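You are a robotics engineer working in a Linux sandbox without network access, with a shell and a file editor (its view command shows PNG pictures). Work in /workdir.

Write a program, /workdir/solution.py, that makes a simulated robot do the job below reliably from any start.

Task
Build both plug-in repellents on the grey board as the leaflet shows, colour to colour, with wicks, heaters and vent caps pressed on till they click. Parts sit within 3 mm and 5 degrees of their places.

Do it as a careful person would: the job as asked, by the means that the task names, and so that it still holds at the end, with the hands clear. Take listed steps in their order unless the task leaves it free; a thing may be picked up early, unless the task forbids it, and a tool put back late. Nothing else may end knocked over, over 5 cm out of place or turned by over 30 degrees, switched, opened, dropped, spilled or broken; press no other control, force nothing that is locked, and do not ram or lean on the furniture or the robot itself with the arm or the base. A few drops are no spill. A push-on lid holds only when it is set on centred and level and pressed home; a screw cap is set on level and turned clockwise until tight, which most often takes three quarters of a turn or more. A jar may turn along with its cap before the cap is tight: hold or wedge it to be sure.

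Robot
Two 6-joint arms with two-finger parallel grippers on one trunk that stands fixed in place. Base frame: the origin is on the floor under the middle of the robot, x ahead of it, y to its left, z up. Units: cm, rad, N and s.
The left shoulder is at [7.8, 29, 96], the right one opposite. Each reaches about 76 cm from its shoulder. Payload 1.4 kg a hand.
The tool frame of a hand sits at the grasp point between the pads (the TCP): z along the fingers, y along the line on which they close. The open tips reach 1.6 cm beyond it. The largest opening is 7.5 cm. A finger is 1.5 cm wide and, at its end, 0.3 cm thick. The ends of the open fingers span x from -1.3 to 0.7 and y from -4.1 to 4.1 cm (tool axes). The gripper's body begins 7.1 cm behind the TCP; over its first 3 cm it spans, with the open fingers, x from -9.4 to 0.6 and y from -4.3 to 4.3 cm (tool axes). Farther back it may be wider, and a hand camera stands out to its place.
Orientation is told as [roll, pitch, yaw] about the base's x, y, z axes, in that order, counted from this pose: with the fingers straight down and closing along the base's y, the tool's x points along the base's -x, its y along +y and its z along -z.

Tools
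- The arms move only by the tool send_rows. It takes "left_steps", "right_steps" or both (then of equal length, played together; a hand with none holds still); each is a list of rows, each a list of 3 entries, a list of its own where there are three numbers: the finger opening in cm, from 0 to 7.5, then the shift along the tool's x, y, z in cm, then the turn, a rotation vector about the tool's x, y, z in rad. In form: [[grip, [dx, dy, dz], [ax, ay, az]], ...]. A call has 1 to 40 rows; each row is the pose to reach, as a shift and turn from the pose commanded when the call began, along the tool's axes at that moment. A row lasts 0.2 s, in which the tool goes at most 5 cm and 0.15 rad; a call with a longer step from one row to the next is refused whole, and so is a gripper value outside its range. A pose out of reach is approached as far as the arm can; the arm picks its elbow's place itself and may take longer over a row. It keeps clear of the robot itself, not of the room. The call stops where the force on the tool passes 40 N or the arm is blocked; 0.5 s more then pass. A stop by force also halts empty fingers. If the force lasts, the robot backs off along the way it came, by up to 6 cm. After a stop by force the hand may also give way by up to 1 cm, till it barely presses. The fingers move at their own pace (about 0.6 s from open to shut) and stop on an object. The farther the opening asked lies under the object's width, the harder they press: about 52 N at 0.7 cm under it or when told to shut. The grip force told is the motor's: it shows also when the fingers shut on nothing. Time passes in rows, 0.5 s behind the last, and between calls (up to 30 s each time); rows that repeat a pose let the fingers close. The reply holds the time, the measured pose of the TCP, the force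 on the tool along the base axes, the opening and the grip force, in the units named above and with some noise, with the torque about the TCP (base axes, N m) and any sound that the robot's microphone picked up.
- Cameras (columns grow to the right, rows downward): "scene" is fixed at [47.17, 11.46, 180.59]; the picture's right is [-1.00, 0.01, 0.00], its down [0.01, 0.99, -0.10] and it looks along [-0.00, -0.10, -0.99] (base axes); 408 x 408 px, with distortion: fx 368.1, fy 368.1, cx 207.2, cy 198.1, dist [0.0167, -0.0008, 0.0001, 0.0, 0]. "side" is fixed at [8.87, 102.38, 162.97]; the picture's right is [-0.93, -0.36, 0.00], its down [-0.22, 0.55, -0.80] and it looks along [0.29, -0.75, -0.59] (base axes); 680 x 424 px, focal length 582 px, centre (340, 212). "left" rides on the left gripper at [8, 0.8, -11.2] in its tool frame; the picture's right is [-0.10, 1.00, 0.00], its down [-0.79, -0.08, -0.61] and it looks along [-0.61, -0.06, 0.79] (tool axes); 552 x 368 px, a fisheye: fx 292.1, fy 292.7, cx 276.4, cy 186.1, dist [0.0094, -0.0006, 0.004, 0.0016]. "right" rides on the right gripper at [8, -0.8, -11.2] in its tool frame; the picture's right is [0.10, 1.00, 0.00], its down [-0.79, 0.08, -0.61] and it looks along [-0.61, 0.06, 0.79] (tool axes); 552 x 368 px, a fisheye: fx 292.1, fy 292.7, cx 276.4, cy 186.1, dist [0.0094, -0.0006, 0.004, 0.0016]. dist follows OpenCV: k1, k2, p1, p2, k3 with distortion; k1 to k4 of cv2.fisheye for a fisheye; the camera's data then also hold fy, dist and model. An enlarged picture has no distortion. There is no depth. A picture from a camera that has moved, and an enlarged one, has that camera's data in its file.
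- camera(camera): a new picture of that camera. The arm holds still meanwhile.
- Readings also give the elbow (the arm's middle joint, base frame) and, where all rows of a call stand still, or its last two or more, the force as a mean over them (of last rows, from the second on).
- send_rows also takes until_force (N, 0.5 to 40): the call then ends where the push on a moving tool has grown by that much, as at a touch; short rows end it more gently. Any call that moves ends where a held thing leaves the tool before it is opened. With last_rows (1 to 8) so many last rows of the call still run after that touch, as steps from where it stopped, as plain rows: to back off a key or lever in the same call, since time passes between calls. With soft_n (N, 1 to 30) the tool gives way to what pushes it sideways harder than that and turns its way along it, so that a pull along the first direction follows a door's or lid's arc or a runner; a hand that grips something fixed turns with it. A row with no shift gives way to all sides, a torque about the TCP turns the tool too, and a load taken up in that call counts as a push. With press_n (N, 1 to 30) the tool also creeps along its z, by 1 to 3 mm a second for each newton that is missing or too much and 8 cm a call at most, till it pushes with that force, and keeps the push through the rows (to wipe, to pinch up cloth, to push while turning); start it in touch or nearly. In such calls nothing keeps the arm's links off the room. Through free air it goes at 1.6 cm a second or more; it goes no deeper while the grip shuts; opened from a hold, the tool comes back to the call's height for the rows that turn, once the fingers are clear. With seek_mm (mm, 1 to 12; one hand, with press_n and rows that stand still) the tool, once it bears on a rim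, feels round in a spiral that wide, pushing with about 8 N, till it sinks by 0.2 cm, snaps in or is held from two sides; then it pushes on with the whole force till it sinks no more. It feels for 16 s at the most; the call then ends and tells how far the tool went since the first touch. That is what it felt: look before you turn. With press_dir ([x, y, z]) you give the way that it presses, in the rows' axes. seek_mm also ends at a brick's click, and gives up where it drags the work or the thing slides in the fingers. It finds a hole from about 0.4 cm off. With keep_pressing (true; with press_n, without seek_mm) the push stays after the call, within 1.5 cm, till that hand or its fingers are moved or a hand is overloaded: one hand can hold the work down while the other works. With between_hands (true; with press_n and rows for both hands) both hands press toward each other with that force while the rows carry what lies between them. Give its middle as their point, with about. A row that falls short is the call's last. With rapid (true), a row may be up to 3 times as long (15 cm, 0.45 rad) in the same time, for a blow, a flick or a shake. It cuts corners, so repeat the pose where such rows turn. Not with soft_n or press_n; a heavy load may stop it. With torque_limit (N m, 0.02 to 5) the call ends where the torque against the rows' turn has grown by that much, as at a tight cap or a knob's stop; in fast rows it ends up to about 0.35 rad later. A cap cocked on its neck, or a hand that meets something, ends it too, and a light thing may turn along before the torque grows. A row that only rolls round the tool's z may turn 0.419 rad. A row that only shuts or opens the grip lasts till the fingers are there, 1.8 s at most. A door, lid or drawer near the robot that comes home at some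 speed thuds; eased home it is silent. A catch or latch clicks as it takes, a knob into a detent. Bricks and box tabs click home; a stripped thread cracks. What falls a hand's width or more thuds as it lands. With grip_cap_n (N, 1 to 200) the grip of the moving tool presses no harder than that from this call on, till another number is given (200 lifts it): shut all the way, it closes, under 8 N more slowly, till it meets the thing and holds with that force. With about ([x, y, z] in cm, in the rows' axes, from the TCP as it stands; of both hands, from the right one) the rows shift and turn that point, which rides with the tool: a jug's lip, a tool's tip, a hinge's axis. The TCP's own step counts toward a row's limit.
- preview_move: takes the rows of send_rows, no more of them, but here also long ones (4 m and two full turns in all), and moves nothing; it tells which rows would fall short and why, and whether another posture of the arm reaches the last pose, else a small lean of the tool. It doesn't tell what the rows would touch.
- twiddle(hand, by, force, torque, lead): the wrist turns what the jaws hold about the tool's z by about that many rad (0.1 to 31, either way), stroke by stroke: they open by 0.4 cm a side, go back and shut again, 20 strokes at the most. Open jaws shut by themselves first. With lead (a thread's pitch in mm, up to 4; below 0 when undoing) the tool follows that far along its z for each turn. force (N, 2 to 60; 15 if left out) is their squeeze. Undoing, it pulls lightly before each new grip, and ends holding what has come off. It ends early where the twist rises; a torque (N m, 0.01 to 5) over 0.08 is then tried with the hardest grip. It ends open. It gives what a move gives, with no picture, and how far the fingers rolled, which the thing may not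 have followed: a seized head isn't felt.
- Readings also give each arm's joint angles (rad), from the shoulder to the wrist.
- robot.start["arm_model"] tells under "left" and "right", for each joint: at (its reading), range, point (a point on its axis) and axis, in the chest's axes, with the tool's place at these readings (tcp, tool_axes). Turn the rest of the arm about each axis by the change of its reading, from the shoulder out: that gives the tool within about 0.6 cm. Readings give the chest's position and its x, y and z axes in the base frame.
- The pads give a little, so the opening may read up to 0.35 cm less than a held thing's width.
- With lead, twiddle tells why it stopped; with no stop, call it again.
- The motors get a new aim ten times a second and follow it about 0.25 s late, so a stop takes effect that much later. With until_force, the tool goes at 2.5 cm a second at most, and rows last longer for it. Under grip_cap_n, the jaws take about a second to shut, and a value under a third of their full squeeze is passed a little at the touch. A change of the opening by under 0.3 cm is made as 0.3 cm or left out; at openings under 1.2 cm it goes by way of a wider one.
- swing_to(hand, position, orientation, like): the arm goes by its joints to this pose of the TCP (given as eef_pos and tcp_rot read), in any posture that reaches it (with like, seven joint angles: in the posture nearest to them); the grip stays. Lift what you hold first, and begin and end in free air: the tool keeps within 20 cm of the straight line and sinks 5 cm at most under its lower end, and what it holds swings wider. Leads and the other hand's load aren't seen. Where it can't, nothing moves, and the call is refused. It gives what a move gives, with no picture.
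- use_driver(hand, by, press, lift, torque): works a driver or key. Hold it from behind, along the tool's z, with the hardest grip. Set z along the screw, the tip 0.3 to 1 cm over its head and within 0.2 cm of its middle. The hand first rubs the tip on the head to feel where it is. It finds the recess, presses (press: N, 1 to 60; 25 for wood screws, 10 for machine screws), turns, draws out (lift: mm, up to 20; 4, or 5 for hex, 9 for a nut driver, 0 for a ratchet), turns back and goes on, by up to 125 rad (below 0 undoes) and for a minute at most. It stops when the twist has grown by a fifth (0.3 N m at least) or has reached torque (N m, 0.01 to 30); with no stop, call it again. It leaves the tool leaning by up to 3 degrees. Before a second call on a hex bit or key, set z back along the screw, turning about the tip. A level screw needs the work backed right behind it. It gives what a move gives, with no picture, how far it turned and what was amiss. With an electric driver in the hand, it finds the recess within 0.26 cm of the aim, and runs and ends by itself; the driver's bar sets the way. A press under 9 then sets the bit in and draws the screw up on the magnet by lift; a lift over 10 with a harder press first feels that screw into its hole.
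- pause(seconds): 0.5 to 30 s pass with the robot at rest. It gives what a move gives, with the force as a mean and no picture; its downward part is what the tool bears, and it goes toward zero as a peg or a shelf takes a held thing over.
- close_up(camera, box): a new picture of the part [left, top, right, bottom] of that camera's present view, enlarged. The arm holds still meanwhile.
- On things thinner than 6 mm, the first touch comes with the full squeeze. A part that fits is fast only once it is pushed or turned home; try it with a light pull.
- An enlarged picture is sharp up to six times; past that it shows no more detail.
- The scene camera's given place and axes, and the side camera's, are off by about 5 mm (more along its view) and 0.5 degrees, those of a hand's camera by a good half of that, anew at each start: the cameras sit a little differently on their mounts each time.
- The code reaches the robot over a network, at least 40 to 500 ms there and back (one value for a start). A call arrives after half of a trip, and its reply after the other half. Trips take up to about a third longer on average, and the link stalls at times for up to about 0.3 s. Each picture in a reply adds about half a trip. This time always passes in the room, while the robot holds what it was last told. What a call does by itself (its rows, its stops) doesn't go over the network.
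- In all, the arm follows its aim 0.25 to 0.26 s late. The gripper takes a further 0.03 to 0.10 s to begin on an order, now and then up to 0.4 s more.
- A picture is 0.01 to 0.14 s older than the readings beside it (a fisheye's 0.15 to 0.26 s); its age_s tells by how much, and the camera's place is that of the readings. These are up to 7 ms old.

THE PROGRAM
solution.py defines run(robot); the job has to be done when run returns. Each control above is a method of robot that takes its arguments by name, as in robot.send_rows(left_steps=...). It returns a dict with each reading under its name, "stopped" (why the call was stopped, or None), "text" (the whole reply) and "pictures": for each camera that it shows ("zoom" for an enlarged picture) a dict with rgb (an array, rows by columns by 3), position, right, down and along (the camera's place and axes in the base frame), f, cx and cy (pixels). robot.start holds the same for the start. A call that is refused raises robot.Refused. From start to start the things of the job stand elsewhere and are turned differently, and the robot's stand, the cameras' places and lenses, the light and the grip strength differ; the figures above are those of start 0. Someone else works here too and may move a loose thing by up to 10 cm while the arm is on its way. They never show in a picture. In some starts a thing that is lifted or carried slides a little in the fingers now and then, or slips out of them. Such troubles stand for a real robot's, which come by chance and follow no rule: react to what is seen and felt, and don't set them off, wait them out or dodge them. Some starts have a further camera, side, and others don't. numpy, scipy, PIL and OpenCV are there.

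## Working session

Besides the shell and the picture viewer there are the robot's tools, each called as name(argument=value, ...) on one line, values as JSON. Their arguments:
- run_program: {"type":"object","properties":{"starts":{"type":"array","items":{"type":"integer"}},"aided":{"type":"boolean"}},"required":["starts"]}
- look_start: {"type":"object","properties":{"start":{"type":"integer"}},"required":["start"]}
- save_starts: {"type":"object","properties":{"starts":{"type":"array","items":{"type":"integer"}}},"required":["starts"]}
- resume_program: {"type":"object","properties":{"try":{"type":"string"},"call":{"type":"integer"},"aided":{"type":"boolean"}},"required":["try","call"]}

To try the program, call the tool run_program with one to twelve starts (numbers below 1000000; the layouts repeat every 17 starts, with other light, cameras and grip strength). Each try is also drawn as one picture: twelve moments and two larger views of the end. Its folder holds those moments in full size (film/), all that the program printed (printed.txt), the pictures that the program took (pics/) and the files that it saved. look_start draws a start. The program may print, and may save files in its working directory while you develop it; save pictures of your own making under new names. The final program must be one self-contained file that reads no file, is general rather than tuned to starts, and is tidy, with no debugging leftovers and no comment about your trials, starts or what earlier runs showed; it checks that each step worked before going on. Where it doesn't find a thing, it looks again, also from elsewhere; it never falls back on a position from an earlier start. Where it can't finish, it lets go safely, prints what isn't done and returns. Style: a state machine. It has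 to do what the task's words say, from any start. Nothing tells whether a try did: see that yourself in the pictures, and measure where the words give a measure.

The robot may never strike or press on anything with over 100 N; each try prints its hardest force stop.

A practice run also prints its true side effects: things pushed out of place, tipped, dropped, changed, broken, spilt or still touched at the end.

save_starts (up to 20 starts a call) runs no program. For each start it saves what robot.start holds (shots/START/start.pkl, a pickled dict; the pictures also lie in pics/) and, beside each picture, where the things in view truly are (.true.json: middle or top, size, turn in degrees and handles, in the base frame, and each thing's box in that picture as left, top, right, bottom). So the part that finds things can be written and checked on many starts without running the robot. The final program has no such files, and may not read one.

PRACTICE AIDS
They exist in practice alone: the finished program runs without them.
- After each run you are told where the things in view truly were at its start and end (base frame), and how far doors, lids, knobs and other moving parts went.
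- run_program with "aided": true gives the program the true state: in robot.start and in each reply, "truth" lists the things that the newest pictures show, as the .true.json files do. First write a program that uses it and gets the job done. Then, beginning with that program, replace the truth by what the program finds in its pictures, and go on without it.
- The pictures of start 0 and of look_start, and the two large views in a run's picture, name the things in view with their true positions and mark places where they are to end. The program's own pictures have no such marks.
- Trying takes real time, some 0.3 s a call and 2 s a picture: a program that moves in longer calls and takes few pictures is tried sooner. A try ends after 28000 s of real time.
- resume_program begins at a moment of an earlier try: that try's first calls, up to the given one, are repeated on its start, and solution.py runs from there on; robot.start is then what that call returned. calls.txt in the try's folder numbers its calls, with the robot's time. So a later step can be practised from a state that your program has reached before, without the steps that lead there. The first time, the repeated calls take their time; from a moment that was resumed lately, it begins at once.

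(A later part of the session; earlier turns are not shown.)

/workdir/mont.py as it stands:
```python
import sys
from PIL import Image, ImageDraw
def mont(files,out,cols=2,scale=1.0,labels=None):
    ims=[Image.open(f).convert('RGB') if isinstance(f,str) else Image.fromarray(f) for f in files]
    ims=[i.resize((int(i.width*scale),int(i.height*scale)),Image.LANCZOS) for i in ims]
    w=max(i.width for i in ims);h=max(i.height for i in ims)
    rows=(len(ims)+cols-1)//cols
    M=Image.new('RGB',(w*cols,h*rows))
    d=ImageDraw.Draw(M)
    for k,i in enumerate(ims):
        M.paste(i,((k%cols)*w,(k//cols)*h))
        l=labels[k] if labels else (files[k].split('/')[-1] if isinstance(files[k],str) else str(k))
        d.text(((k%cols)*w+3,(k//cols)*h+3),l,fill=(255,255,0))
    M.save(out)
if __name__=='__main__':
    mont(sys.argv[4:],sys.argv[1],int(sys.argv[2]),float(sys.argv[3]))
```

```bash
cd /workdir; cat nt.sh; ./nt.sh 038_start3010 170 | head -90
```

```text
#!/bin/sh
# condensed notes of a run
grep -v -E "  arm |confirm|check |measure False 0\.[789]|state (carry|fetch|choose|glance|insert|verify|press)|mount 0\.[6-9]" runs/$1/notes.txt | sed -E 's/ +/ /g; s/\[ /[/g; s/ \]/]/g' | cut -c1-${2:-130}
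[0 0s 0] state survey
[14 11s 97] choose ('bottle', 'orange') [42.79 54.63 76.7] [0.3, 0.3, 0.3, 0.3] ('left', 3.5, True)
[17 35s 121] sight bottle False 0.88 [0.21 -0.17 0.21] [1.96 0.17 -0.01] [0.01 0.03 1.]
[19 38s 128] down None [0.04 -0.05 0.05] [0.1 -0.2 1.2]
[20 40s 134] gripped 3.37 27.1 [-0.01 0.02 0.07]
[22 46s 160] DROPPED bottle 12 16 [51.37 21.4 85.02]
[23 48s 170] HEARD thud, thud, thud, thud
[23 48s 170] TROUBLE the bottle slipped in the fingers
[23 48s 170] state recover
[26 52s 181] sight board False 0.91 [-0.17 0.06 -0.27] [-0.5 0.63 -0.23] [0.01 -0.01 1.]
[26 52s 181] measure False 0.32
[26 52s 182] measure False 0.15
[26 52s 182] measure False 0.27
[26 52s 183] measure False 0.46
[26 52s 183] measure False 0.3
[27 52s 193] measure True 0.31
[27 52s 193] measure True 0.11
[27 52s 193] measure True 0.21
[27 52s 194] measure True 0.37
[27 52s 194] measure True 0.16
[27 52s 194] seated [-0. 0. 0.32] [0. 0. 0.] 0.0
[27 52s 194] TROUBLE the bottle does not sit on its place
[27 52s 194] state recover
[28 57s 203] state survey
[93 63s 651] state look_around
[227 370s 1756] choose ('bottle', 'blue') [36.65 19.53 76.7] [1.2, 0.5] ('left', 3.5, True)
[230 417s 1798] sight bottle False 0.86 [-0.28 0.17 0.21] [-1.04 -0.4 -0.] [0.02 -0.01 1.]
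[232 420s 1808] down None [0.02 0.03 -0.13] [-0.4 -0.1 0.6]
[233 422s 1815] gripped 3.4 28.5 [0.03 -0.06 0.18]
[236 426s 1843] sight board False 0.9 [0.21 -0.2 -0.15] [1.28 0.3 0.09] [-0.02 -0.01 1.]
[236 426s 1843] held [-0.18 0.02 0.2] [-0.38 0.56 0.27]
[236 426s 1843] align [-0.36 0.1 6.87] 0.45
[238 429s 1864] sight board False 0.83 [-0.02 0.08 -0.01] [-0.39 0.09 -0.11] [0.01 -0. 1.]
[238 429s 1864] held [-0.01 -0. 0.02] [-0.01 0.6 0.01]
[238 429s 1864] align [0.01 -0.13 1.85] 0.13
[239 431s 1878] lowered False [0.04 -0.08 0.02] [-0.6 0.8 6.]
[242 435s 1898] sight board False 0.82 [0.07 -0.01 0.2] [-0.02 -0.17 0.06] [0. 0. 1.]
[242 435s 1898] seated [0.05 -0.08 0.17] [-0.19 -0.04 -0.] 0.09
[243 435s 1902] TROUBLE no bottle is in sight
[243 435s 1902] state recover
[244 437s 1907] state survey
[287 443s 2243] choose ('bottle', 'orange') [49.16 10.65 81.15] [11.2] ('right', 3.5, False)
[289 523s 2276] mount 1.0 [0.28 -0.25 0.07]
[290 523s 2281] sight bottle True 0.89 [2.29 -0.47 -3.02] [176.67 31.26 -8.3] [-0.01 -0.01 1.]
[290 523s 2282] choose ('bottle', 'orange') [51.46 10.18 80.01] [2.1] ('left', 3.5, True)
[293 539s 2332] sight bottle False 0.81 [-0.45 0.35 -2.13] [-0.32 -1.07 -0.03] [0.02 0. 1.]
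[295 543s 2343] down None [-0.08 0.11 -0.04] [-0.7 0. 0.8]
[296 545s 2352] gripped 3.38 28.1 [0.1 0.03 0.07]
[299 548s 2377] sight board False 0.83 [0.59 -0.5 1.74] [0.14 1.24 -0.04] [-0. -0.02 1.]
[299 548s 2377] held [-0.21 0.01 0.32] [-0.03 1.05 0.03]
[299 548s 2377] align [-0.45 -0.39 4.57] 0.59
[301 551s 2393] sight board False 0.81 [-0.05 -0.1 -0.09] [0.03 0.22 -0.06] [-0. -0. 1.]
[301 551s 2393] held [0. -0.01 0.02] [0.11 0.52 -0.16]
[301 551s 2393] align [0.05 0.12 2.2] 0.13
[302 554s 2410] lowered False [0.04 -0.04 -0.07] [-1.7 1. 7.]
[305 558s 2433] sight board False 0.77 [0.09 0.15 0.07] [-0.05 -0.08 0.19] [0. 0. 1.]
[305 558s 2433] seated [0.03 -0.05 0.09] [-0.35 -0.23 -0.] 0.06
[306 558s 2448] choose ('wick', 'blue') [64.76 9.5 76.34] [6.4, 8.5, 6.8, 8.4] ('left', 0.7, True)
[308 573s 2507] sight wick True 0.28 [1.04 -1.76 1.89] [75.06 -96.78 20.54] [-0.97 0.12 0.21]
[308 573s 2507] TROUBLE the wick is not where it was
[308 573s 2507] state recover
[309 587s 2550] state survey
[339 594s 2811] choose ('wick', 'orange') [54.32 -25.41 75.15] [6.4, 14.9, 6.8, 15.3] ('right', 2.3, False)
[341 666s 2876] sight wick False 0.91 [0.41 -0.51 1.66] [-0.4 0.49 -0.44] [-1. -0. -0.01]
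[344 670s 2889] down None [0. 0.06 -0.15] [-0.8 0.2 -0.3]
[345 671s 2896] gripped 2.21 27.4 [-0.16 -0. 0.05]
[347 676s 2924] state set_down
[348 676s 2928] measure True 0.67
[348 676s 2928] held [0.13 0. -0.04] [0.13 0.78 -0.02]
[350 681s 2951] set down [-0.01 0. 0.3] [-0.25 -0.31 0.58]
[351 684s 2966] set down [-0.05 0.02 -0.03] [-0.52 -0.66 6.87]
[353 688s 2985] choose ('wick', 'blue') [64.36 -1.7 77.37] [2.2, 15.9, 2.6, 16.3] ('right', 0.7, False)
[355 699s 3030] sight wick True 0.24 [0.15 -0.31 -0.13] [141.45 16.87 33.83] [-1. 0.03 0.09]
[355 699s 3030] TROUBLE the wick is not where it was
[355 699s 3030] state recover
[356 713s 3065] state survey
[412 720s 3545] choose ('wick', 'blue') [36.39 -3.82 75.15] [2.2, 12.2, 2.6, 12.6] ('left', 2.3, True)
[414 856s 3600] sight wick True 0.82 [-0.24 -0.05 0.2] [1.25 0.73 0.28] [1. -0. 0.03]
[416 860s 3613] down None [0.05 -0.01 -0.11] [-1. 1.4 0.4]
[417 862s 3620] gripped 2.2 26.6 [-0.02 0.01 0.12]
[419 868s 3650] DROPPED wick 13 17 [47.03 13.43 85.62]
[420 870s 3656] TROUBLE the wick slipped in the fingers
[420 870s 3656] state recover
[422 874s 3664] state survey
[438 881s 3781] choose ('wick', 'orange') [42.62 16.84 76.3] [3.8, 2.1, 4.0, 2.3] ('left', 2.3, True)
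[440 916s 3807] sight wick True 0.9 [0.34 -0.03 -1.34] [-6.46 -1.67 -2.08] [1. -0. -0.01]
[440 916s 3810] choose ('wick', 'blue') [43. 16.94 75.04] [1.8, 2.5, 2.0, 2.9] ('left', 2.3, True)
[442 922s 3840] sight wick True 0.67 [0.01 -0.96 1.95] [-11.91 -3.73 -1.68] [1. -0. -0.02]
[442 922s 3843] choose ('wick', 'orange') [42.62 16.84 77.55] [3.3, 2.4, 3.8, 2.9] ('left', 2.3, True)
[444 941s 3885] sight wick False 0.88 [0.05 0.67 -1.69] [1.18 0.31 -0.19] [1. 0. 0.02]
```

```bash
cd /workdir; ./nt.sh 038_start3009 170 | grep -v measure | tail -42; echo ======; ./nt.sh 038_start3012 170 | grep -v measure | tail -40; cat runs/03[45]_*/notes.txt | grep support | awk '{print $5}' | sort -n | awk '{a[NR]=$1} END{print NR, a[1], a[2], a[3], a[5], a[10], a[int(NR/2)]}'
```

```text
[325 646s 3096] DROPPED cap 11 15 [56.58 0.08 88.22]
[326 649s 3104] TROUBLE the cap slipped in the fingers
[326 649s 3104] state recover
[329 652s 3116] sight board False 0.84 [0.67 -0.04 0.17] [-0.18 0.29 -0.06] [-0. 0.01 1.]
[330 652s 3125] seated [-0. -0. 0.25] [0. 0. 0.] 0.0
[330 652s 3125] TROUBLE the cap does not sit on its place
[330 652s 3125] state recover
[331 657s 3133] state survey
[335 663s 3163] choose ('cap', 'orange') [56.1 5.75 76.1] [None] None
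[335 663s 3163] state inspect
[337 674s 3190] sight cap True 0.94 [-0.18 -0.15 -0.09] [-0.64 -0.82 0.] [0.01 -0.01 1.]
[337 674s 3190] choose ('cap', 'orange') [56.1 5.75 76.06] [None] None
[337 674s 3190] state make_room
[337 674s 3201] TROUBLE the cap is out of reach
[337 674s 3201] state recover
[338 685s 3233] state survey
[340 691s 3252] choose ('cap', 'orange') [56.1 5.75 76.06] [None] None
[340 691s 3252] state make_room
[340 691s 3262] TROUBLE the cap is out of reach
[340 691s 3262] state recover
[340 691s 3262] state survey
[341 691s 3287] choose ('cap', 'orange') [56.1 5.75 76.06] [None] None
[341 691s 3287] state make_room
[341 691s 3295] TROUBLE the cap is out of reach
[341 691s 3295] state recover
[341 691s 3295] state survey
[342 691s 3317] choose ('cap', 'orange') [56.1 5.75 76.06] [None] None
[342 691s 3317] state make_room
[342 691s 3326] TROUBLE the cap is out of reach
[342 691s 3326] state recover
[342 691s 3326] state survey
[343 691s 3347] choose ('cap', 'orange') [56.1 5.75 76.06] [None] None
[343 691s 3347] state make_room
[343 691s 3355] TROUBLE the cap is out of reach
[343 691s 3355] state recover
[343 691s 3355] state survey
[344 691s 3377] choose ('cap', 'orange') [56.1 5.75 76.06] [None] None
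[344 691s 3377] state make_room
[344 691s 3389] TROUBLE the cap is out of reach
[344 691s 3389] state recover
[344 691s 3389] state survey
[345 691s 3411] state finish
======
[115 304s 1210] seated [0.01 -0.03 0.1] [0.61 -0.77 0.] 0.07
[116 304s 1215] choose ('bottle', 'orange') [57.52 -10.05 75.77] [None] None
[116 304s 1215] state inspect
[119 318s 1268] sight bottle True 0.83 [0.08 -0.05 -0.82] [0.07 -3.48 0.87] [-1. -0. 0.06]
[119 318s 1268] choose ('bottle', 'orange') [57.52 -10.05 75.77] [None] None
[119 318s 1268] state make_room
[119 318s 1272] TROUBLE the bottle is out of reach
[119 318s 1272] state recover
[120 326s 1297] state survey
[122 332s 1324] choose ('bottle', 'orange') [57.52 -10.05 75.77] [None] None
[122 332s 1324] state make_room
[122 332s 1328] TROUBLE the bottle is out of reach
[122 332s 1328] state recover
[122 332s 1328] state survey
[123 332s 1346] choose ('bottle', 'orange') [57.52 -10.05 75.77] [None] None
[123 332s 1346] state make_room
[123 332s 1350] TROUBLE the bottle is out of reach
[123 332s 1350] state recover
[123 332s 1350] state survey
[124 332s 1366] choose ('bottle', 'orange') [57.52 -10.05 75.77] [None] None
[124 332s 1366] state make_room
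[124 332s 1370] TROUBLE the bottle is out of reach
[124 332s 1370] state recover
[124 332s 1370] state survey
[125 332s 1386] choose ('bottle', 'orange') [57.52 -10.05 75.77] [None] None
[125 332s 1386] state make_room
[125 332s 1390] TROUBLE the bottle is out of reach
[125 332s 1390] state recover
[125 332s 1390] state survey
[126 332s 1407] choose ('bottle', 'orange') [57.52 -10.05 75.77] [None] None
[126 332s 1407] state make_room
[126 332s 1410] TROUBLE the bottle is out of reach
[126 332s 1410] state recover
[126 332s 1410] state survey
[127 332s 1429] choose ('bottle', 'orange') [57.52 -10.05 75.77] [None] None
[127 332s 1429] state make_room
[127 332s 1433] TROUBLE the bottle is out of reach
[127 332s 1433] state recover
[127 332s 1433] state survey
[128 332s 1448] state finish
104 0.0 0.0 0.0 0.52 0.56 0.7
```

```bash
cd /workdir; cat src/f_plan.py
```

```text
# ---------------------------------------------------------------- planning grips and ways

HOVER, REGRASP_COST, LEAST_MARGIN, MOST_SHOVE, PARTS = 5.5, 3.5, 0.0, 3.5, np.linspace(0, 1, 6)
Move = collections.namedtuple("Move", "cost arm grip start goal seated awkwardness")
Drag = collections.namedtuple("Drag", "cost how arm moved tool gap shift")


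def clearances(things, points, margins):
    """The distance of each point from the table and the things, in multiples of its margin."""
    flat, margins = points.reshape(-1, 3), np.broadcast_to(margins, points.shape[:-1]).ravel()
    distance = flat[:, 2] - TABLE_Z
    for thing in things:
        corners = thing.points
        near = np.flatnonzero(flat[:, 2] < corners[:, 2].max() + 3 * margins)
        beyond = np.abs(flat[near, :2] - (corners.max(0) + corners.min(0))[:2] / 2) - np.ptp(corners, axis=0)[:2] / 2
        near = near[beyond.max(1) < 3 * margins[near] + 0.5]
        distance[near] = np.minimum(distance[near], thing.distance(flat[near]))
    return (distance / margins).reshape(points.shape[:-1])


def hand_room(things, arm, tools, gap, slack=0.0):
    """Room (1 is just enough) about the finger ends, and about the rest of the hand and arm, at each tool pose."""
    cloud = hand_cloud(round(gap, 1), OUTWARD[arm.hand])
    size = np.linalg.norm(cloud * [1, 0, 1], axis=1)
    room = clearances(things, placed(tools, cloud), 0.06 + 0.07 * size + slack)
    links = clearances(things, arm_points(arm.hand, arm.joints(tools)[0]), 5.0 + slack)
    return room[..., size < 3.5].min(-1), np.minimum(room[..., size >= 3.5].min(-1), links.min(-1) ** 3)


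def backed(tools, distance):
    """Tool poses drawn back from a grip: upwards, but in the plane of the pads."""
    across = tools[..., :3, 1]
    return shifted(tools, distance * unit(Z - across * across[..., 2:]))


def is_steep(tools):
    return (tools[..., 2, 2] < -0.4) & (np.abs(tools[..., 2, 1]) < 0.72)


def posture_costs(arm, tools, rise, least=LEAST_MARGIN):
    """How awkward each tool pose is for the arm, there and rise above it; infinite where it can't be had.

    Poses like those in which something went wrong count as awkward."""
    q, margin = arm.joints(tools)
    margin = np.minimum(margin, arm.joints(shifted(tools, Z * rise))[1])
    cost = 0.012 / np.maximum(margin, 0.03) ** 2 + 100 * np.maximum(0.03 - margin, 0) + q[..., 4:] ** 2 @ [0.5, 0.1]
    cost += 6 * tools[..., 2, 1] ** 2 + 2 * (1 + tools[..., 2, 2]) ** 2
    for mishap in arm.mishaps:
        cost += 2 * np.exp(-(((tools - mishap) / [0.45, 0.45, 0.45, 8]) ** 2).sum((-1, -2)))
    outer = (placed(tools, np.array([HAND_CAMERA, (-10, 0, -6.4)]))[..., 2] - [1.0, 0.0]).min(-1)
    return np.where((margin > least) & (outer > TABLE_Z + 0.8), cost, np.inf)


def room_costs(things, arm, tools, gap, rise, least=0.5):
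    """How cramped each tool pose is, and the way up from it. With less than enough room it is a last resort."""
    way = np.stack([backed(tools, part * rise) for part in (0, 0.25, 0.6, 1)], -3)
    ends, rest = (room.min(-1) for room in hand_room(things, arm, way, gap))
    room = np.minimum(ends, rest)
    cost = 0.7 * np.exp(1 - ends) + 2 * np.exp(1.5 * (1 - rest)) + (room < 1) * (6 + 20 * (1 - room))
    return np.where(room >= least, cost, np.inf)


def view_costs(things, tools, point):
    """How poorly the hand's camera sees a point from each tool pose: from too low, or past something."""
    rays = unit(placed(tools, HAND_CAMERA[None]) - point)
    others = [thing for thing in things if thing.distance(point[None])[0] > 0]
    hidden = clearances(others, point + rays * np.c_[[2, 3.5, 5, 7, 9]], 0.3).min(-1) < 1
    return 4 * np.maximum(1 - rays[..., 0, 2] / 0.5, 0) ** 2 + 2.0 * hidden


def is_usable(things, arm, tool, gap, planned):
    """Whether a tool pose will do in place of the planned one, now that the hand's camera has seen the place."""
    cost, before = posture_costs(arm, np.array([tool, planned]), 2.0, 0.004)
    return cost < before + 6 and room_costs(things, arm, tool, gap, 2.0, 0.25) < np.inf


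def rate_grips(things, arms, kind, frame, grips, rise=HOVER, at_seat=False, checked=True):
    """For a thing at frame: the cost of each grip for each arm, and the spin of the thing that has this cost.

    The hand comes from rise above the grip. At a seat its last look is from just above, and counts the more."""
    level = -math.atan2(frame[2, 0], frame[2, 1]) + np.pi / 2 if abs(frame[2, 2]) < 0.9 else 0.0
    angles = level + np.radians(np.arange(0, 360, 10)) if kind.turned else [0.0]
    frames = np.array([frame @ spin(Z * angle) for angle in angles])
    tools = frames[:, None] @ np.array([row.tool for row in grips])
    gaps, steep = np.array([row.gap for row in grips]), is_steep(tools)
    costs = np.full((len(arms), *steep.shape), np.inf)
    for arm, cost in zip(arms, costs):
        cost[steep] = posture_costs(arm, tools[steep], rise)
        chosen = np.isfinite(cost)
        eyes = shifted(tools[chosen], Z * (1.0 if at_seat else HOVER))
        cost[chosen] += (1 + at_seat) * view_costs(things * checked, eyes, apply(frame, kind.middle))
        for gap in np.unique(gaps) if checked else ():
            chosen = np.isfinite(cost) & (gaps == gap)
            if chosen.any():
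                cost[chosen] += room_costs(things, arm, tools[chosen], gap, rise)
    return costs.min(1), frames[costs.argmin(1)]


def plan_move(things, arms, part, seat, rests, held=None, direct=True):
    """The first move on the cheapest way of the part to its seat, with up to three stops at rests for a new grip.

    held is (arm, grip) when the part is in a hand already; without direct, the first move ends at a rest."""
    kind, way = part.kind, SEATS[part.kind.name]
    others = [thing for thing in things if thing is not part]
    grips = kind.grips + ([held[1]] if held else [])
    own = np.array([row.cost for row in grips])
    if held:
        start = np.full((len(arms), len(grips)), np.inf)
        start[arms.index(held[0]), -1] = 0.0
    else:
        start, start_frames = rate_grips(things, arms, kind, part.pose, grips)
    if not np.isfinite(start).any():
        return None
    goal, goal_frames = rate_grips(others, arms, kind, shifted(seat, Z * way.lowest), grips,
                                   way.clear - way.lowest, at_seat=True)
    goal += [0.0 if way.lowest else 0.8 * math.acos(-row.tool[2, 2]) ** 2 for row in grips]
    tables, checked = np.full((1, *goal.shape), np.inf), {}
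    if rests and (not direct or (start + own + goal).min() > 2 * REGRASP_COST):
        tables = np.array([rate_grips(others, arms, kind, rest, grips, checked=False)[0] + 0.5 + cost
                           for rest, cost in rests])
    for _ in range(60):
        # carry[n]: the cost from each grip on, with n stops at the most; onward[n]: the same from each rest on.
        carry, onward, ends = [own + goal], [], [goal, goal, goal if direct else goal + np.inf]
        for end in ends:
            onward.append(REGRASP_COST + (tables + carry[-1]).min((1, 2)))
            carry.append(own + np.minimum(end, (tables + onward[-1][:, None, None]).min(0)))
        total = start + carry[-1]
        first = choice = np.unravel_index(total.argmin(), total.shape)
        if not np.isfinite(total[first]):
            return None
        chain = []
        for depth in (2, 1, 0):
            if (own + ends[depth])[choice] <= carry[depth + 1][choice]:
                break
            chain.append((tables[:, choice[0], choice[1]] + onward[depth]).argmin())
            choice = np.unravel_index((tables[chain[-1]] + carry[depth]).argmin(), total.shape)
        if all(index in checked for index in chain):
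            frame = checked[chain[0]][first] if chain else shifted(goal_frames[first], -Z * way.lowest)
            return Move(total[first], arms[first[0]], grips[first[1]], None if held else start_frames[first], frame,
                        not chain, start[first])
        for index in set(chain) - set(checked):
            rest, cost = rests[index]
            tables[index], checked[index] = rate_grips(others + [Thing(kind, rest)], arms, kind, rest, grips)
            tables[index] += cost
    return None


def way_through(hand, corners, step=1.0):
    """Tool poses along a way through rows of joint angles, step rows of top speed apart and easing at the ends."""
    knots = np.linspace(0, len(corners) - 1, 30 * len(corners) - 29)
    rows = np.stack([np.interp(knots, np.arange(len(corners)), column) for column in np.transpose(corners)], 1)
    tools = forward(hand, rows)
    shifts = np.linalg.norm(np.diff(tools[:, :3, 3], axis=0), axis=1)
    turns = Rotation.from_matrix(tools[1:, :3, :3] @ tools[:-1, :3, :3].transpose(0, 2, 1)).magnitude()
    length = np.r_[0, np.cumsum(np.max([shifts / 4.2, turns / 0.135, np.abs(np.diff(rows, axis=0)).max(1) / 0.2], 0))]
    count = int(length[-1] / step) + 3
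    speed = np.minimum(np.minimum(np.arange(count), np.arange(count)[::-1]) * 0.4 + 0.35, 1)
    marks = np.cumsum(speed) / speed.sum() * length[-1]
    return forward(hand, np.stack([np.interp(marks, length, column) for column in rows.T], 1))


def drawn_back(hand, q, rise, pull):
    """The posture with the wrist higher by rise and nearer by pull, as far as the joints allow."""
    joint = arm_points(hand, q)[2] - BASE[hand]
    reach = math.hypot(*joint[:2]) - SHOULDER
    place = np.array([max(reach - pull, min(reach, 16.0)), joint[2] + rise])
    longest = max(UPPER + FORE - 1.5, math.hypot(reach, joint[2]))
    shoulder, elbow = bend_to(*place * min(1, longest / math.hypot(*place)))
    pitch = np.clip(q[1:4].sum() - shoulder - elbow, min(q[3], LOW[3] + 0.12), max(q[3], HIGH[3] - 0.12))
    return np.array([q[0], shoulder, elbow, pitch, *q[4:]])


def plan_way(things, arm, start, end, gaps, load=None):
    """The corners of a clear way between two postures.

    gaps is the fingers' opening at first and from then on; load holds the points of a held part, in the tool frame."""
    ends, best = arm.as_true(forward(arm.hand, np.array([start, end]))), (-np.inf, None)
    detours = itertools.product((0, 3, 6, 10, 15, 22), (0, 5, 12))
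    for rise, pull in sorted(detours, key=lambda row: row[0] + 0.7 * row[1]):
        rises = np.maximum(ends[:, 2, 3].min() + rise - ends[:, 2, 3], 0)
        corners = [start, drawn_back(arm.hand, start, rises[0], pull), drawn_back(arm.hand, end, rises[1], pull), end]
        tools = arm.as_true(way_through(arm.hand, corners, 0.4))
        away = np.linalg.norm(tools[:, None, :3, 3] - ends[:, :3, 3], axis=2).min(1)
        slack = np.minimum(0.3 * away, 1.8)[:, None]
        room = np.minimum(*hand_room(things, arm, tools, gaps[1], slack))
        room[:8] = np.min([room[:8], *hand_room(things, arm, tools[:8], gaps[0], slack[:8])], axis=0)
        if load is not None:
            room = np.minimum(room, clearances(things, placed(tools, load), 0.3 + slack).min(-1))
        worth = room.min() / np.clip(min(room[0], room[-1]), 0.3, 1)
        if worth > 0.95:
            return corners
        best = best_of([best, (worth, corners)])
    return best[1] if best[0] > 0.4 else None


def lowest_tip(axes):
    """The middle of the lowest edge of the finger ends, in the tool frame."""
    return np.array([TIP_FRONT if axes[2, 0] < 0 else TIP_BACK, -0.28 * np.clip(3 * axes[2, 1], -1, 1), TIP])


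def tip_pose(point, axes):
    return pose(point, axes) @ pose(-lowest_tip(axes))


def plan_press(things, arms, part, busy):
    """The arm and tool pose that push most nearly straight down on a part with the finger ends.

    The busy arm is favoured, and so are fingers that close along the lean of a wick."""
    way = SEATS[part.kind.name]
    point, best = apply(part.pose, way.press_point), (np.inf, None, None)
    tools = np.array([tip_pose(point, hand_axes(heading, tilt)) for heading in np.radians(np.arange(0, 360, 10))
                      for tilt in np.radians(np.arange(3, 52, 3))])
    across_lean = np.cross(tools[:, :3, 1], part.pose[:3, 2] * [1, 1, 0])[:, 2] * (part.kind is WICK)
    for arm in arms:
        cost = posture_costs(arm, tools, 3.0) + 1000 * across_lean ** 2
        chosen = np.flatnonzero(np.isfinite(cost))
        if len(chosen):
            joint = arm_points(arm.hand, arm.joints(tools[chosen])[0])[:, 2] - point
            cost = cost[chosen] + 12 * np.hypot(joint[:, 0], joint[:, 1]) / joint[:, 2] - (2.0 if arm is busy else 0)
            cost += room_costs(things, arm, shifted(tools[chosen], Z * 0.45), way.press_gap + 0.6, 3.0)
            best = min(best, (cost.min(), arm, tools[chosen[cost.argmin()]]), key=lambda row: row[0])
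    return best[1:]


def plan_look(things, arms, part):
    """The arm and tool pose from which a hand's camera has a good view of a part."""
    tools = np.array([tip_pose(part.middle + Z * height, hand_axes(heading, tilt)) for height in (7, 10)
                      for heading in np.radians(range(0, 360, 15)) for tilt in np.radians(range(0, 61, 12))])
    costs = np.array([posture_costs(arm, tools, 1.0) + room_costs(things, arm, tools, 7.5, 1.0, 1.2)
                      for arm in arms]) + view_costs(things, tools, part.middle) + 0.2 * tools[:, 2, 3]
    index, choice = np.unravel_index(costs.argmin(), costs.shape)
    return (arms[index], tools[choice]) if costs.min() < np.inf else (None, None)


def is_free(things, moved, shift):
    """Whether the moved things can slide by shift without coming nearer than a finger's width to the others."""
    points = np.vstack([thing.points for thing in moved]) + Z
    room = clearances([thing for thing in things if thing not in moved], points + np.outer(PARTS, shift)[:, None], 0.9)
    return room.min() > min(room[0].min() - 0.3, 1)


def grip_cost_after(things, arms, part, moved, shift):
    after = {thing: Thing(thing.kind, shifted(thing.pose, shift)) if thing in moved else thing for thing in things}
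    return rate_grips(list(after.values()), arms, part.kind, after[part].pose, part.kind.grips)[0].min()


def sliding_cost(things, arm, tool, gap, shift):
    tools = tool + np.array([pose(part * shift) - np.eye(4) for part in PARTS])
    return (0.3 * posture_costs(arm, tools, 3.0, -0.08) + room_costs(things, arm, tools, gap, 3.0)).max()


def hooks(things, arms, part):
    """The ways to draw a cap that lies flat to where it can be gripped, with a finger's corner in its hole."""
    others = [thing for thing in things if thing is not part]
    arm = min(arms, key=lambda arm: np.linalg.norm(part.middle - BASE[arm.hand]))
    inward = unit((BASE[arm.hand] - part.middle) * [1, 1, 0])
    spot, bearing = part.middle + 0.85 * Z + 0.3 * inward, math.atan2(-inward[1], -inward[0])
    angles = np.radians(list(itertools.product(range(-18, 19, 6), range(5, 72, 2), range(-100, 101, 10))))
    tools = np.array([tip_pose(spot, hand_axes(bearing + heading, tilt) @ turn(Z * roll))
                      for heading, tilt, roll in angles])
    bluntness = 5 * (0.7 - np.abs(tools[:, 2, :2]).min(1))
    costs = bluntness + 0.3 * posture_costs(arm, tools, 3.0, -0.08)
    costs[costs < np.inf] += room_costs(others, arm, tools[costs < np.inf], 0.0, 3.0)
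    for angle, length in itertools.product(np.radians(range(-80, 81, 20)), (5, 8, 11, 14)):
        shift = length * turn(Z * angle) @ inward
        if is_free(things, [part], shift):
            onward = 0.15 * length + angle ** 2 + 2 * grip_cost_after(things, arms, part, [part], shift)
            for index in np.argsort(costs)[:12]:
                cost = onward + bluntness[index] + sliding_cost(others, arm, tools[index], 0.0, shift)
                yield Drag(cost, "hook", arm, [part], tools[index], 0.0, shift)


def shoves(things, arms, part):
    """The ways to slide a block, and what stands on it, a little aside if it keeps the hand from the part."""
    for block in things:
        if block.kind is BLOCK and block.distance(part.points).min() < 9 and not rests_on(part, block):
            moved = [block] + [thing for thing in things if rests_on(thing, block)]
            costs = rate_grips(things, arms, BLOCK, block.pose, BLOCK.grips)[0]
            index, choice = np.unravel_index(costs.argmin(), costs.shape)
            arm, tool = arms[index], block.pose @ BLOCK.grips[choice].tool
            others = [thing for thing in things if thing not in moved]
            for angle in np.radians(range(0, 360, 45)):
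                shift = block.first_place + MOST_SHOVE * block.pose[:3, :3] @ turn(Z * angle) @ X - block.middle
                if np.linalg.norm(shift) > 1.5 and is_free(things, moved, shift):
                    cost = 2 + costs.min() + sliding_cost(others, arm, tool, 7.5, shift)
                    cost += grip_cost_after(things, arms, part, moved, shift)
                    yield Drag(cost, "shove", arm, moved, tool, 7.5, shift)


def behind(part, tools, gap, way):
    """The tool poses, drawn back against the way till the fingers can come down clear of the part."""
    backs = np.arange(part.kind.radius + 3, 0, -0.3)
    steps = np.array([[Z * rise - back * way for rise in (0, 1.5, 3)] for back in backs])
    points = placed(tools, hand_cloud(gap)[:72])[:, None, None] + steps[:, :, None]
    touches = part.distance(points.reshape(-1, 3)).reshape(len(tools), len(backs), -1).min(2) < 0.6
    return shifted(tools, -np.outer(backs[np.maximum(touches.argmax(1) - 1, 0)], way))


def pushes(things, arms, part):
    """The ways to push a part to where it can be gripped, with the finger ends set down behind it."""
    others, gap = [thing for thing in things if thing is not part], 0.0 if part.kind is WICK else 1.8
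    spot = np.r_[part.middle[:2], max(part.middle[2] - 1.2, floor_of(part.kind, part.pose) + 0.6)]
    tools = np.array([tip_pose(spot, hand_axes(heading, tilt)) for heading in np.radians(range(0, 360, 15))
                      for tilt in np.radians(range(0, 61, 12))])
    tools = tools[np.min([posture_costs(arm, tools, 3.0, -0.3) for arm in arms], axis=0) < np.inf]
    for angle in np.radians(range(0, 360, 15)) if len(tools) else ():
        way = turn(Z * angle) @ X
        starts = behind(part, tools, gap, way)
        costs = np.array([0.3 * posture_costs(arm, starts, 3.0) + room_costs(things, arm, starts, gap, HOVER)
                          for arm in arms]) + 2 * (starts[:, :3, 1] @ way) ** 2
        index, choice = np.unravel_index(costs.argmin(), costs.shape)
        for length in (4, 7, 11) if costs.min() < np.inf else ():
            arm, tool, shift = arms[index], starts[choice], length * way
            if is_free(things, [part], shift):
                cost = 3 + 0.15 * length + costs.min() + sliding_cost(others, arm, tool, gap, shift)
                cost += grip_cost_after(things, arms, part, [part], shift)
                yield Drag(cost, "push", arm, [part], tool, gap, shift)


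def plan_drag(things, arms, part, overhang):
    """The best way to bring a part within the hand's reach by sliding it, or what is in the way, on the table."""
    drags = list(shoves(things, arms, part))
    if part.kind.name == "cap" and is_spinless(part.kind, part.pose):
        drags += hooks(things, arms, part)
    if min((drag.cost for drag in drags), default=np.inf) > 12:
        drags += pushes(things, arms, part)
    drags = [drag for drag in drags if drag.cost < np.inf
             and overhang(drag.moved[0].middle + drag.shift) < max(overhang(drag.moved[0].middle), 0) + 1]
    return min(drags, key=lambda drag: drag.cost, default=None)
```

```bash
cd /workdir; ls runs/038_start3009 | head -20; ls runs/038_start3009/fit* | tail -3; ls runs/038_start3012/fit* | tail -2; cat sn.py; cat src/d_parts.py | sed -n 1,245p
```

```text
calls.txt
film
film.png
fit017_001_bottle.jpg
fit023_002_bottle.jpg
fit023_003_bottle.jpg
fit023_004_bottle.jpg
fit023_005_bottle.jpg
fit025_006_bottle.jpg
fit031_007_board.jpg
fit031_008_bottle.jpg
fit033_009_board.jpg
fit033_010_bottle.jpg
fit035_011_board.jpg
fit035_012_bottle.jpg
fit039_013_board.jpg
fit039_014_bottle.jpg
fit044_015_bottle.jpg
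fit046_016_bottle.jpg
fit056_017_bottle.jpg
runs/038_start3009/fit337_154_cap.jpg
runs/038_start3009/fit337_155_cap.jpg
runs/038_start3009/fits.pkl
runs/038_start3012/fit119_131_bottle.jpg
runs/038_start3012/fits.pkl
from dv import *
import io
exec(open('/workdir/h_dev.py').read().replace("def note(","def note_(").replace("def keep(","def keep_("))
np.set_printoptions(precision=2,suppress=True,linewidth=170)
class Fake:
    class Refused(Exception): pass
    start={'pictures':{}}
def snap(folder,call,state=None):
    data=pickle.load(open(f'/workdir/runs/{folder}/snaps.pkl','rb'))
    call=max(k for k in data['snaps'] if k<=call)
    job,st=restore(Fake(),folder,call); return job,st


# ---------------------------------------------------------------- the hand and the things of the job

TIP, TIP_FRONT, TIP_BACK = 1.6, 0.55, -0.64
FINGER = np.array([[TIP, TIP_BACK, 0.0, 0.28], [-1.03, -2.8, 0.04, 0.76], [-5.4, -6.94, 0.3, 2.55]])
HAND_CAMERA = np.array([8.85, 0.0, -12.3])
SIDES = {"orange": -5.5, "blue": 5.5}
RING_Y, SOCKET, PLATE_TOP, RING_TOP, STRIP_TOP, BLOCK_TOP = -1.95, 5.2, 1.2, 2.5, 6.4, 4.7


def fingers_shape(gap):
    shape = Shape()
    for side in (-1, 1):
        tip, knee, root = ([(x, side * (gap / 2 + y), z) for x in (TIP_FRONT, back) for y in (inner, outer)]
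                           for z, back, inner, outer in FINGER)
        shape.block(tip + knee, "black").block(knee + root, "black")
        shape.line(tip[0], tip[1], 1, 4).line(tip[0], tip[2], 1, 6)
        for corner in (1, 2):
            shape.line(tip[corner], knee[corner], 1, 12).line(knee[corner], root[corner], 1, 12)
    return shape.block(CORNERS * [10.25, 13, 3] + [-9.6, -6.5, -9.3], "black")


@functools.lru_cache(None)
def hand_cloud(gap, outward=0.0):
    """Points on the fingers, the gripper's body, its motor and its camera, in the tool frame."""
    points = []
    for z in (1.6, 1.0, 0.3, -0.4, -1.03, -2.0, -3.0, -4.2, -5.4):
        back, inner, outer = (np.interp(-z, -FINGER[:, 0], column) for column in FINGER.T[1:])
        points += [(x, side * (gap / 2 + y), z) for side in (-1, 1) for y in (inner, outer)
                   for x in np.linspace(back, TIP_FRONT, 3 if z > -1.5 else 4)]
    half = max(4.3, gap / 2 + 2.75)
    points += [(x, y, z) for z in (-6.4, -9.6) for x in np.linspace(-10, 0.65, 5) for y in np.linspace(-half, half, 5)]
    points += [(-4.4 + 3.1 * math.cos(a), 3.1 * math.sin(a), z) for z in (-12, -14.5, -17, -19.5) for a in range(6)]
    points += [(x, 0.1 * outward * x, -12.2) for x in (0.5, 2.5, 4.5, 6.5)]
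    camera = pose(HAND_CAMERA + 0.9 * outward * Y) @ spin(-0.66 * Y) @ spin(0.1 * outward * Z)
    return np.vstack([points, apply(camera, 2.2 * (CORNERS - 0.5))])


Grip = collections.namedtuple("Grip", "tool width gap cost")


def grip(point, depth, axes, width, cost=0.0, spare=1.8):
    """The grip that has this point between the pads, depth beyond the TCP."""
    return Grip(pose(point, axes) @ pose((0.1 * (TIP - depth), 0, -depth)), width, min(width + spare, 7.5), cost)


def top_grip(lowest, axes, width, cost):
    """The grip on a stub: the low ends of the pads lie about its axis, and come down as far as a point on that."""
    pad = np.array([(x, 0, TIP - back) for back in np.linspace(0, 0.8, 9)
                    for x in np.linspace(TIP_BACK - 0.82 * back, TIP_FRONT + 0.15, 12)]) @ axes.T
    low = pad[:, 2].min()
    return Grip(pose(lowest - [*pad[pad[:, 2] < low + 0.7, :2].mean(0), low], axes), width, width + 1.8, cost)


class Kind:
    """A sort of thing: its looks, the room it takes, how it rests on the table and how it is held.

    Solids are rows (bore, low corner, high corner), with None for the bore of a box; rests are rotation vectors, the usual one first."""

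    def __init__(self, name, paints, shape, solids, rests=(0 * Z,), grips=(), turned=False, middle=None):
        self.name, self.paints, self.shape, self.solids, self.turned = name, paints, shape, solids, turned
        points = []
        for bore, low, high in solids:
            angle = np.arange(8) * np.pi / 4
            rim = np.c_[np.cos(angle), np.sin(angle)]
            rim = np.round(rim) if bore is None else rim
            points += [np.add(low, np.subtract(high, low) * [*(0.5 + 0.5 * xy), z]) for xy in rim for z in (0, 0.5, 1)]
        self.cloud = np.array(points)
        self.middle = np.array(middle) if middle else (self.cloud.min(0) + self.cloud.max(0)) / 2
        self.radius = np.linalg.norm(self.cloud - self.middle, axis=1).max()
        self.rests = []
        for rest in map(spin, rests):
            lowest = apply(rest, shape.marks[:, :3])[:, 2].min(initial=0)
            self.rests.append(shifted(rest, -np.r_[apply(rest, self.middle)[:2], lowest]))
        self.grips = [row for row in grips if self.distance(apply(row.tool, hand_cloud(row.width + 0.4))).min() > 0.12]

    def distance(self, points):
        """Signed distance of points in the thing's frame from its solids."""
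        nearest = np.full(len(points), np.inf)
        for bore, low, high in self.solids:
            half, offset = np.subtract(high, low) / 2, points - np.add(high, low) / 2
            out = np.abs(offset) - half
            if bore is not None:
                radius = np.hypot(offset[:, 0], offset[:, 1])
                out = np.c_[np.maximum(radius - half[0], bore - radius) if bore else radius - half[0], out[:, 2]]
            nearest = np.minimum(nearest, np.linalg.norm(np.maximum(out, 0), axis=1) + np.minimum(out.max(1), 0))
        return nearest


def cuboid(low, high):
    return None, low, high


def cylinder(radius, low, high, x=0.0, y=0.0, bore=0.0):
    return bore, (x - radius, y - radius, low), (x + radius, y + radius, high)


PITCHES = np.radians(np.arange(-176.25, 180, 7.5))
TILTS = np.radians(np.arange(-45, 68, 7.5))


def board_kind():
    shape = Shape().box((-11, -6.25, 0), (11, 6.25, PLATE_TOP), "plate", 0.3, (24, 14, 1))
    shape.box((-10, 0.86, PLATE_TOP), (10, 5.645, STRIP_TOP), "white", 1.0, (30, 8, 8))
    solids = [cuboid((-11, -6.25, 0), (11, 6.25, PLATE_TOP)), cuboid((-10, 0.85, 0), (10, 5.65, STRIP_TOP))]
    top = STRIP_TOP + 0.005
    for colour, x in SIDES.items():
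        shape.lathe([(2.35, PLATE_TOP, colour, 0.6), (2.35, RING_TOP, colour, 1), (1.9, RING_TOP, colour, 1),
                     (1.9, PLATE_TOP, colour, 0.4)], (x, RING_Y))
        shape.lathe([(2.005, top, colour, 0.7), (1.845, top, colour, 0.7)], (x, RING_Y + SOCKET))
        for side in (-0.95, 0.95):
            shape.lathe([(0.26, top, "hole", 0.3), (0, top, "hole", 0)], (x + side, RING_Y + SOCKET))
        solids.append(cylinder(2.35, 0, RING_TOP, x, RING_Y, 1.9))
    return Kind("board", ("white", "plate"), shape, solids)


def block_kind():
    low, high = (-3, -8.5, 0), (3, 8.5, BLOCK_TOP)
    grips = [grip((0, y, 3.6), 0.6, hand_axes(along, tilt), 6.0)
             for y in (-6.5, 6.5) for along in (-np.pi / 2, np.pi / 2) for tilt in TILTS]
    return Kind("block", ("wood",), Shape().box(low, high, "wood", 1, (8, 20, 6)), [cuboid(low, high)], grips=grips)


def leaflet_kind():
    """The frame lies in the sheet: x along its foot, z up its slope, y into the stand behind it."""
    shape = Shape().block(CORNERS * [42, 0.2, 30.6] - [21, 0, 0], "white")
    corners = [(-21, 0, 0), (21, 0, 0), (21, 0, 30.6), (-21, 0, 30.6)]
    for start, end in zip(corners, corners[1:] + corners[:1]):
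        shape.line(start, end, 1, 30)
    shape.box((5.7, -0.01, 2.6), (19.4, 0.1, 7.2), "ink", 0).box((-7, -0.01, 4.3), (2, 0.1, 10), "ink", 0)
    return Kind("leaflet", ("white", "orange", "blue"), shape, [cuboid((-21, 0, 0), (21, 14, 30.6))], [-X * np.pi / 6],
                middle=(0, 0, 15.3))


def bottle_kind():
    shape = Shape().lathe([(0, 0, "amber", 0), (1.57, 0, "amber", 0.3), (1.75, 0.18, "amber", 1),
                           (1.755, 1.57, "amber", 0), (1.768, 1.59, "white", 1), (1.768, 3.41, "amber", 1),
                           (1.75, 3.43, "amber", 0), (1.75, 3.8, "amber", 0), (1.68, 4.04, "amber", 0),
                           (1.06, 4.6, "unknown", 0.3), (0.768, 4.6, "amber", 0.4), (0.768, 5.4, "unknown", 0.6),
                           (0.505, 5.4, "amber", 0.6), (0.505, 4.0, "amber", 0), (0, 4.0, "amber", 0)])
    grips = [grip(Z * 3.1, 0.3, hand_axes(0, pitch), 3.5) for pitch in PITCHES]
    grips += [grip(Z * z, 0.3, hand_axes(0, pitch), 3.5, 2.0) for pitch in PITCHES[::2] for z in (1.0, 2.0)]
    grips += [top_grip(Z * 4.7, hand_axes(0, tilt), 1.55, 2.0) for tilt in TILTS]
    return Kind("bottle", ("amber",), shape, [cylinder(1.77, 0, 4.2), cylinder(0.8, 0, 5.4)],
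                [0 * Z, Y * np.pi / 2, X * np.pi], grips, True)


def wick_kind():
    shape = Shape().lathe([(0, 0, "black", 0), (0.25, 0, "black", 1), (0.35, 0.25, "black", 0), (0.35, 4.9, "hole", 0),
                           (0.88, 4.9, "grey", 0), (0.88, 4.0, "white", 0.5), (1.15, 4.0, "white", 1),
                           (1.15, 5.22, "white", 0.7), (1.07, 5.3, "white", 0.7), (0.35, 5.3, "black", 1),
                           (0.35, 6.85, "black", 0), (0.25, 7.1, "black", 1), (0, 7.1, "black", 0)])
    grips = [grip(Z * 4.65, 0.98, hand_axes(0, pitch), 2.3) for pitch in PITCHES]
    grips += [grip(Z * z, 1.2, hand_axes(0, pitch), 0.7, 2.0, 1.0) for pitch in PITCHES for z in (0.7, 6.6)]
    grips += [grip(Z * z, 1.2, hand_axes(0, pitch), 0.7, 3.0, 1.0) for pitch in PITCHES[::2] for z in (1.8, 2.9)]
    grips += [grip(Z * 0.5, 1.2, hand_axes(bank, pitch), 0.7, 2.5, 1.0)
              for pitch in np.radians(np.arange(138, 149, 2)) for bank in np.radians((0, 2.5, 5, 7.5))]
    for side, axes in itertools.product((-1, 1), (np.eye(3), turn(Z * np.radians(5)))):
        across_collar = axes @ turn(side * X * np.pi / 2) @ turn(-Y * np.pi / 2)
        grips.append(grip(axes @ (0.55, 0, 4.65), TIP, across_collar, 1.3, 1.0))
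    return Kind("wick", ("white", "black"), shape, [cylinder(0.35, 0, 7.1), cylinder(1.15, 4.0, 5.3)],
                [Y * np.pi / 2, Y * (np.pi / 2 - 0.2)], grips, True)


def cap_kind(colour):
    shape = Shape().lathe([(1.6, 0, colour, 1), (2.1, 0, colour, 1), (2.1, 1.7, colour, 1), (0.59, 1.7, colour, 1),
                           (0.59, 1.0, colour, 1), (1.6, 1.0, colour, 0.5), (1.6, 0, colour, 0)])
    grips = [grip(Z * (0.85 + 0.42 * np.sign(math.cos(pitch))), 0.85, hand_axes(0, pitch), 4.2) for pitch in PITCHES]
    return Kind("cap", (colour,), shape, [cylinder(2.1, 0, 1.7)], [0 * Z, Y * np.pi / 2, X * np.pi], grips, True)


def heater_kind(colour):
    shape = Shape().lathe([(1.3, 0, "white", 1), (2.5, 0, "white", 1), (2.51, 0.4, colour, 1), (2.51, 2.6, "white", 1),
                           (2.5, 3.0, "white", 1), (1.5, 3.0, "grey", 1), (1.5, 3.8, "grey", 1),
                           (0.635, 3.8, "grey", 1), (0.635, 2.0, "hole", 0), (1.3, 2.0, "hole", 0),
                           (1.3, 0, "hole", 0)])
    shape.box((-1.75, 1.7, 0.08), (1.75, 6.85, 2.46), colour, 0.6, (10, 14, 7))
    for side in (-0.95, 0.95):
        shape.lathe([(0, -1.8, "steel", 0), (0.2, -1.8, "steel", 0.3), (0.2, 0, "steel", 0)], (side, SOCKET))
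    solids = [cylinder(2.5, 0, 3.0), cylinder(1.5, 0, 3.8), cuboid((-1.8, 0, 0), (1.8, 6.9, 2.5)),
              cuboid((-1.15, 5.0, -1.8), (1.15, 5.4, 0))]
    grips = []
    for along in (-np.pi / 2, np.pi / 2):
        grips += [grip((0, y, 1.55), 0.6, hand_axes(along, pitch), 3.6, cost)
                  for pitch in PITCHES for y, cost in ((4.5, 0.0), (5.5, 0.3))]
        grips += [grip(Z * 1.75, 0.4, hand_axes(along + swing, tilt), 5.0, 1.0 + swing ** 2)
                  for tilt in TILTS for swing in np.radians(np.arange(-36, 37, 12))]
        grips += [grip(Z * 1.5, 0.4, hand_axes(along, pitch), 5.0, 1.5) for pitch in PITCHES if abs(pitch) > 0.8]
    grips += [top_grip(Z * 3.12, hand_axes(heading, tilt), 3.0, 2.5)
              for tilt in TILTS for heading in np.radians(np.arange(0, 360, 12))]
    grips += [grip(Z * 1.9, -0.2, turn(side * X * np.pi / 2) @ hand_axes(0, pitch), 3.8, 1.0)
              for side in (-1, 1) for pitch in PITCHES]
    rests = [X * 0.233, -X * np.pi / 2, X * (np.pi + 0.245), *(unit((-0.111, side, 0)) * np.pi / 2 for side in (-1, 1))]
    return Kind("heater", (colour,), shape, solids, rests, grips)


BOARD, BLOCK, LEAFLET, BOTTLE, WICK = board_kind(), block_kind(), leaflet_kind(), bottle_kind(), wick_kind()
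HEATER = {colour: heater_kind(colour) for colour in SIDES}
CAP = {colour: cap_kind(colour) for colour in SIDES}
ROBOT = Kind("robot", (), Shape(), [cuboid((-8, -42.5, 81), (17, 42.5, 86)), cylinder(6.5, 0, 175, -1, 0),
                                    cylinder(5.5, 86, 100, 6, 30), cylinder(5.5, 86, 100, 6, -30)])
WALL, WALL_BEHIND_LEAFLET = Kind("wall", (), Shape(), [cuboid((0, -150, 0), (20, 150, 200))]), 19.5
HEATER_ON_BLOCK, HEATER_WEIGHT = pose((0, 1.0, BLOCK_TOP)), np.array([0, 1.7, 0])
HEATER_PINS = np.array([(x, SOCKET, -0.9) for x in (-1.15, 0, 1.15)])

# Per part: its height over the table when home. Then, over that: where it is clear of everything, where it is just
# short of the first touch, how high it may be let go and how low it is brought in the hand. Last, the point and the
# finger opening to press it home with.
Seat = collections.namedtuple("Seat", "height clear mouth engaged lowest press_point press_gap")
SEATS = {"bottle": Seat(PLATE_TOP, 6.5, 1.9, 0.65, 0.0, (0, 0, 5.4), 2.8),
         "wick": Seat(1.89, 6.3, 5.2, 2.0, 1.0, (0, 0, 5.3), 0.9),
         "heater": Seat(STRIP_TOP, 4.5, 2.9, 1.2, 0.0, (0, 4.4, 2.5), 1.2),
         "cap": Seat(STRIP_TOP + 3.0, 3.5, 1.3, 0.5, 0.0, (0, 0, 1.7), 2.2)}


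class Thing:
    """A handled thing has to be looked at anew; of a doubted one it is not known for sure how it lies."""

    def __init__(self, kind, frame, doubted=False):
        self.kind, self.pose, self.handled, self.doubted = kind, frame, False, doubted
        self.first_place = self.middle

    @property
    def body(self):
        return self.kind.shape, self.pose

    @property
    def middle(self):
        return apply(self.pose, self.kind.middle)

    @property
    def points(self):
        return apply(self.pose, self.kind.cloud)

    def distance(self, points):
        return self.kind.distance(apply(inv(self.pose), points))


def overlap(new, known):
    return min(known.distance(new.points).min(), new.distance(known.middle[None])[0]) < -1.2


def rests_on(upper, lower):
    return upper.middle[2] > lower.middle[2] + 1 and lower.distance(upper.points).min() < 0.5
```

```bash
cd /workdir; python3 mont.py m.png 2 1.0 runs/038_start3009/fit337_155_cap.jpg runs/038_start3012/fit119_131_bottle.jpg; python3 - <<'E'
from PIL import Image
print(Image.open('/workdir/m.png').size)
E
ls runs/038_start3009/film | tail -4
```

```text
(1104, 552)
08_573s.png
09_663s.png
10_708s.png
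11_732s.png
```

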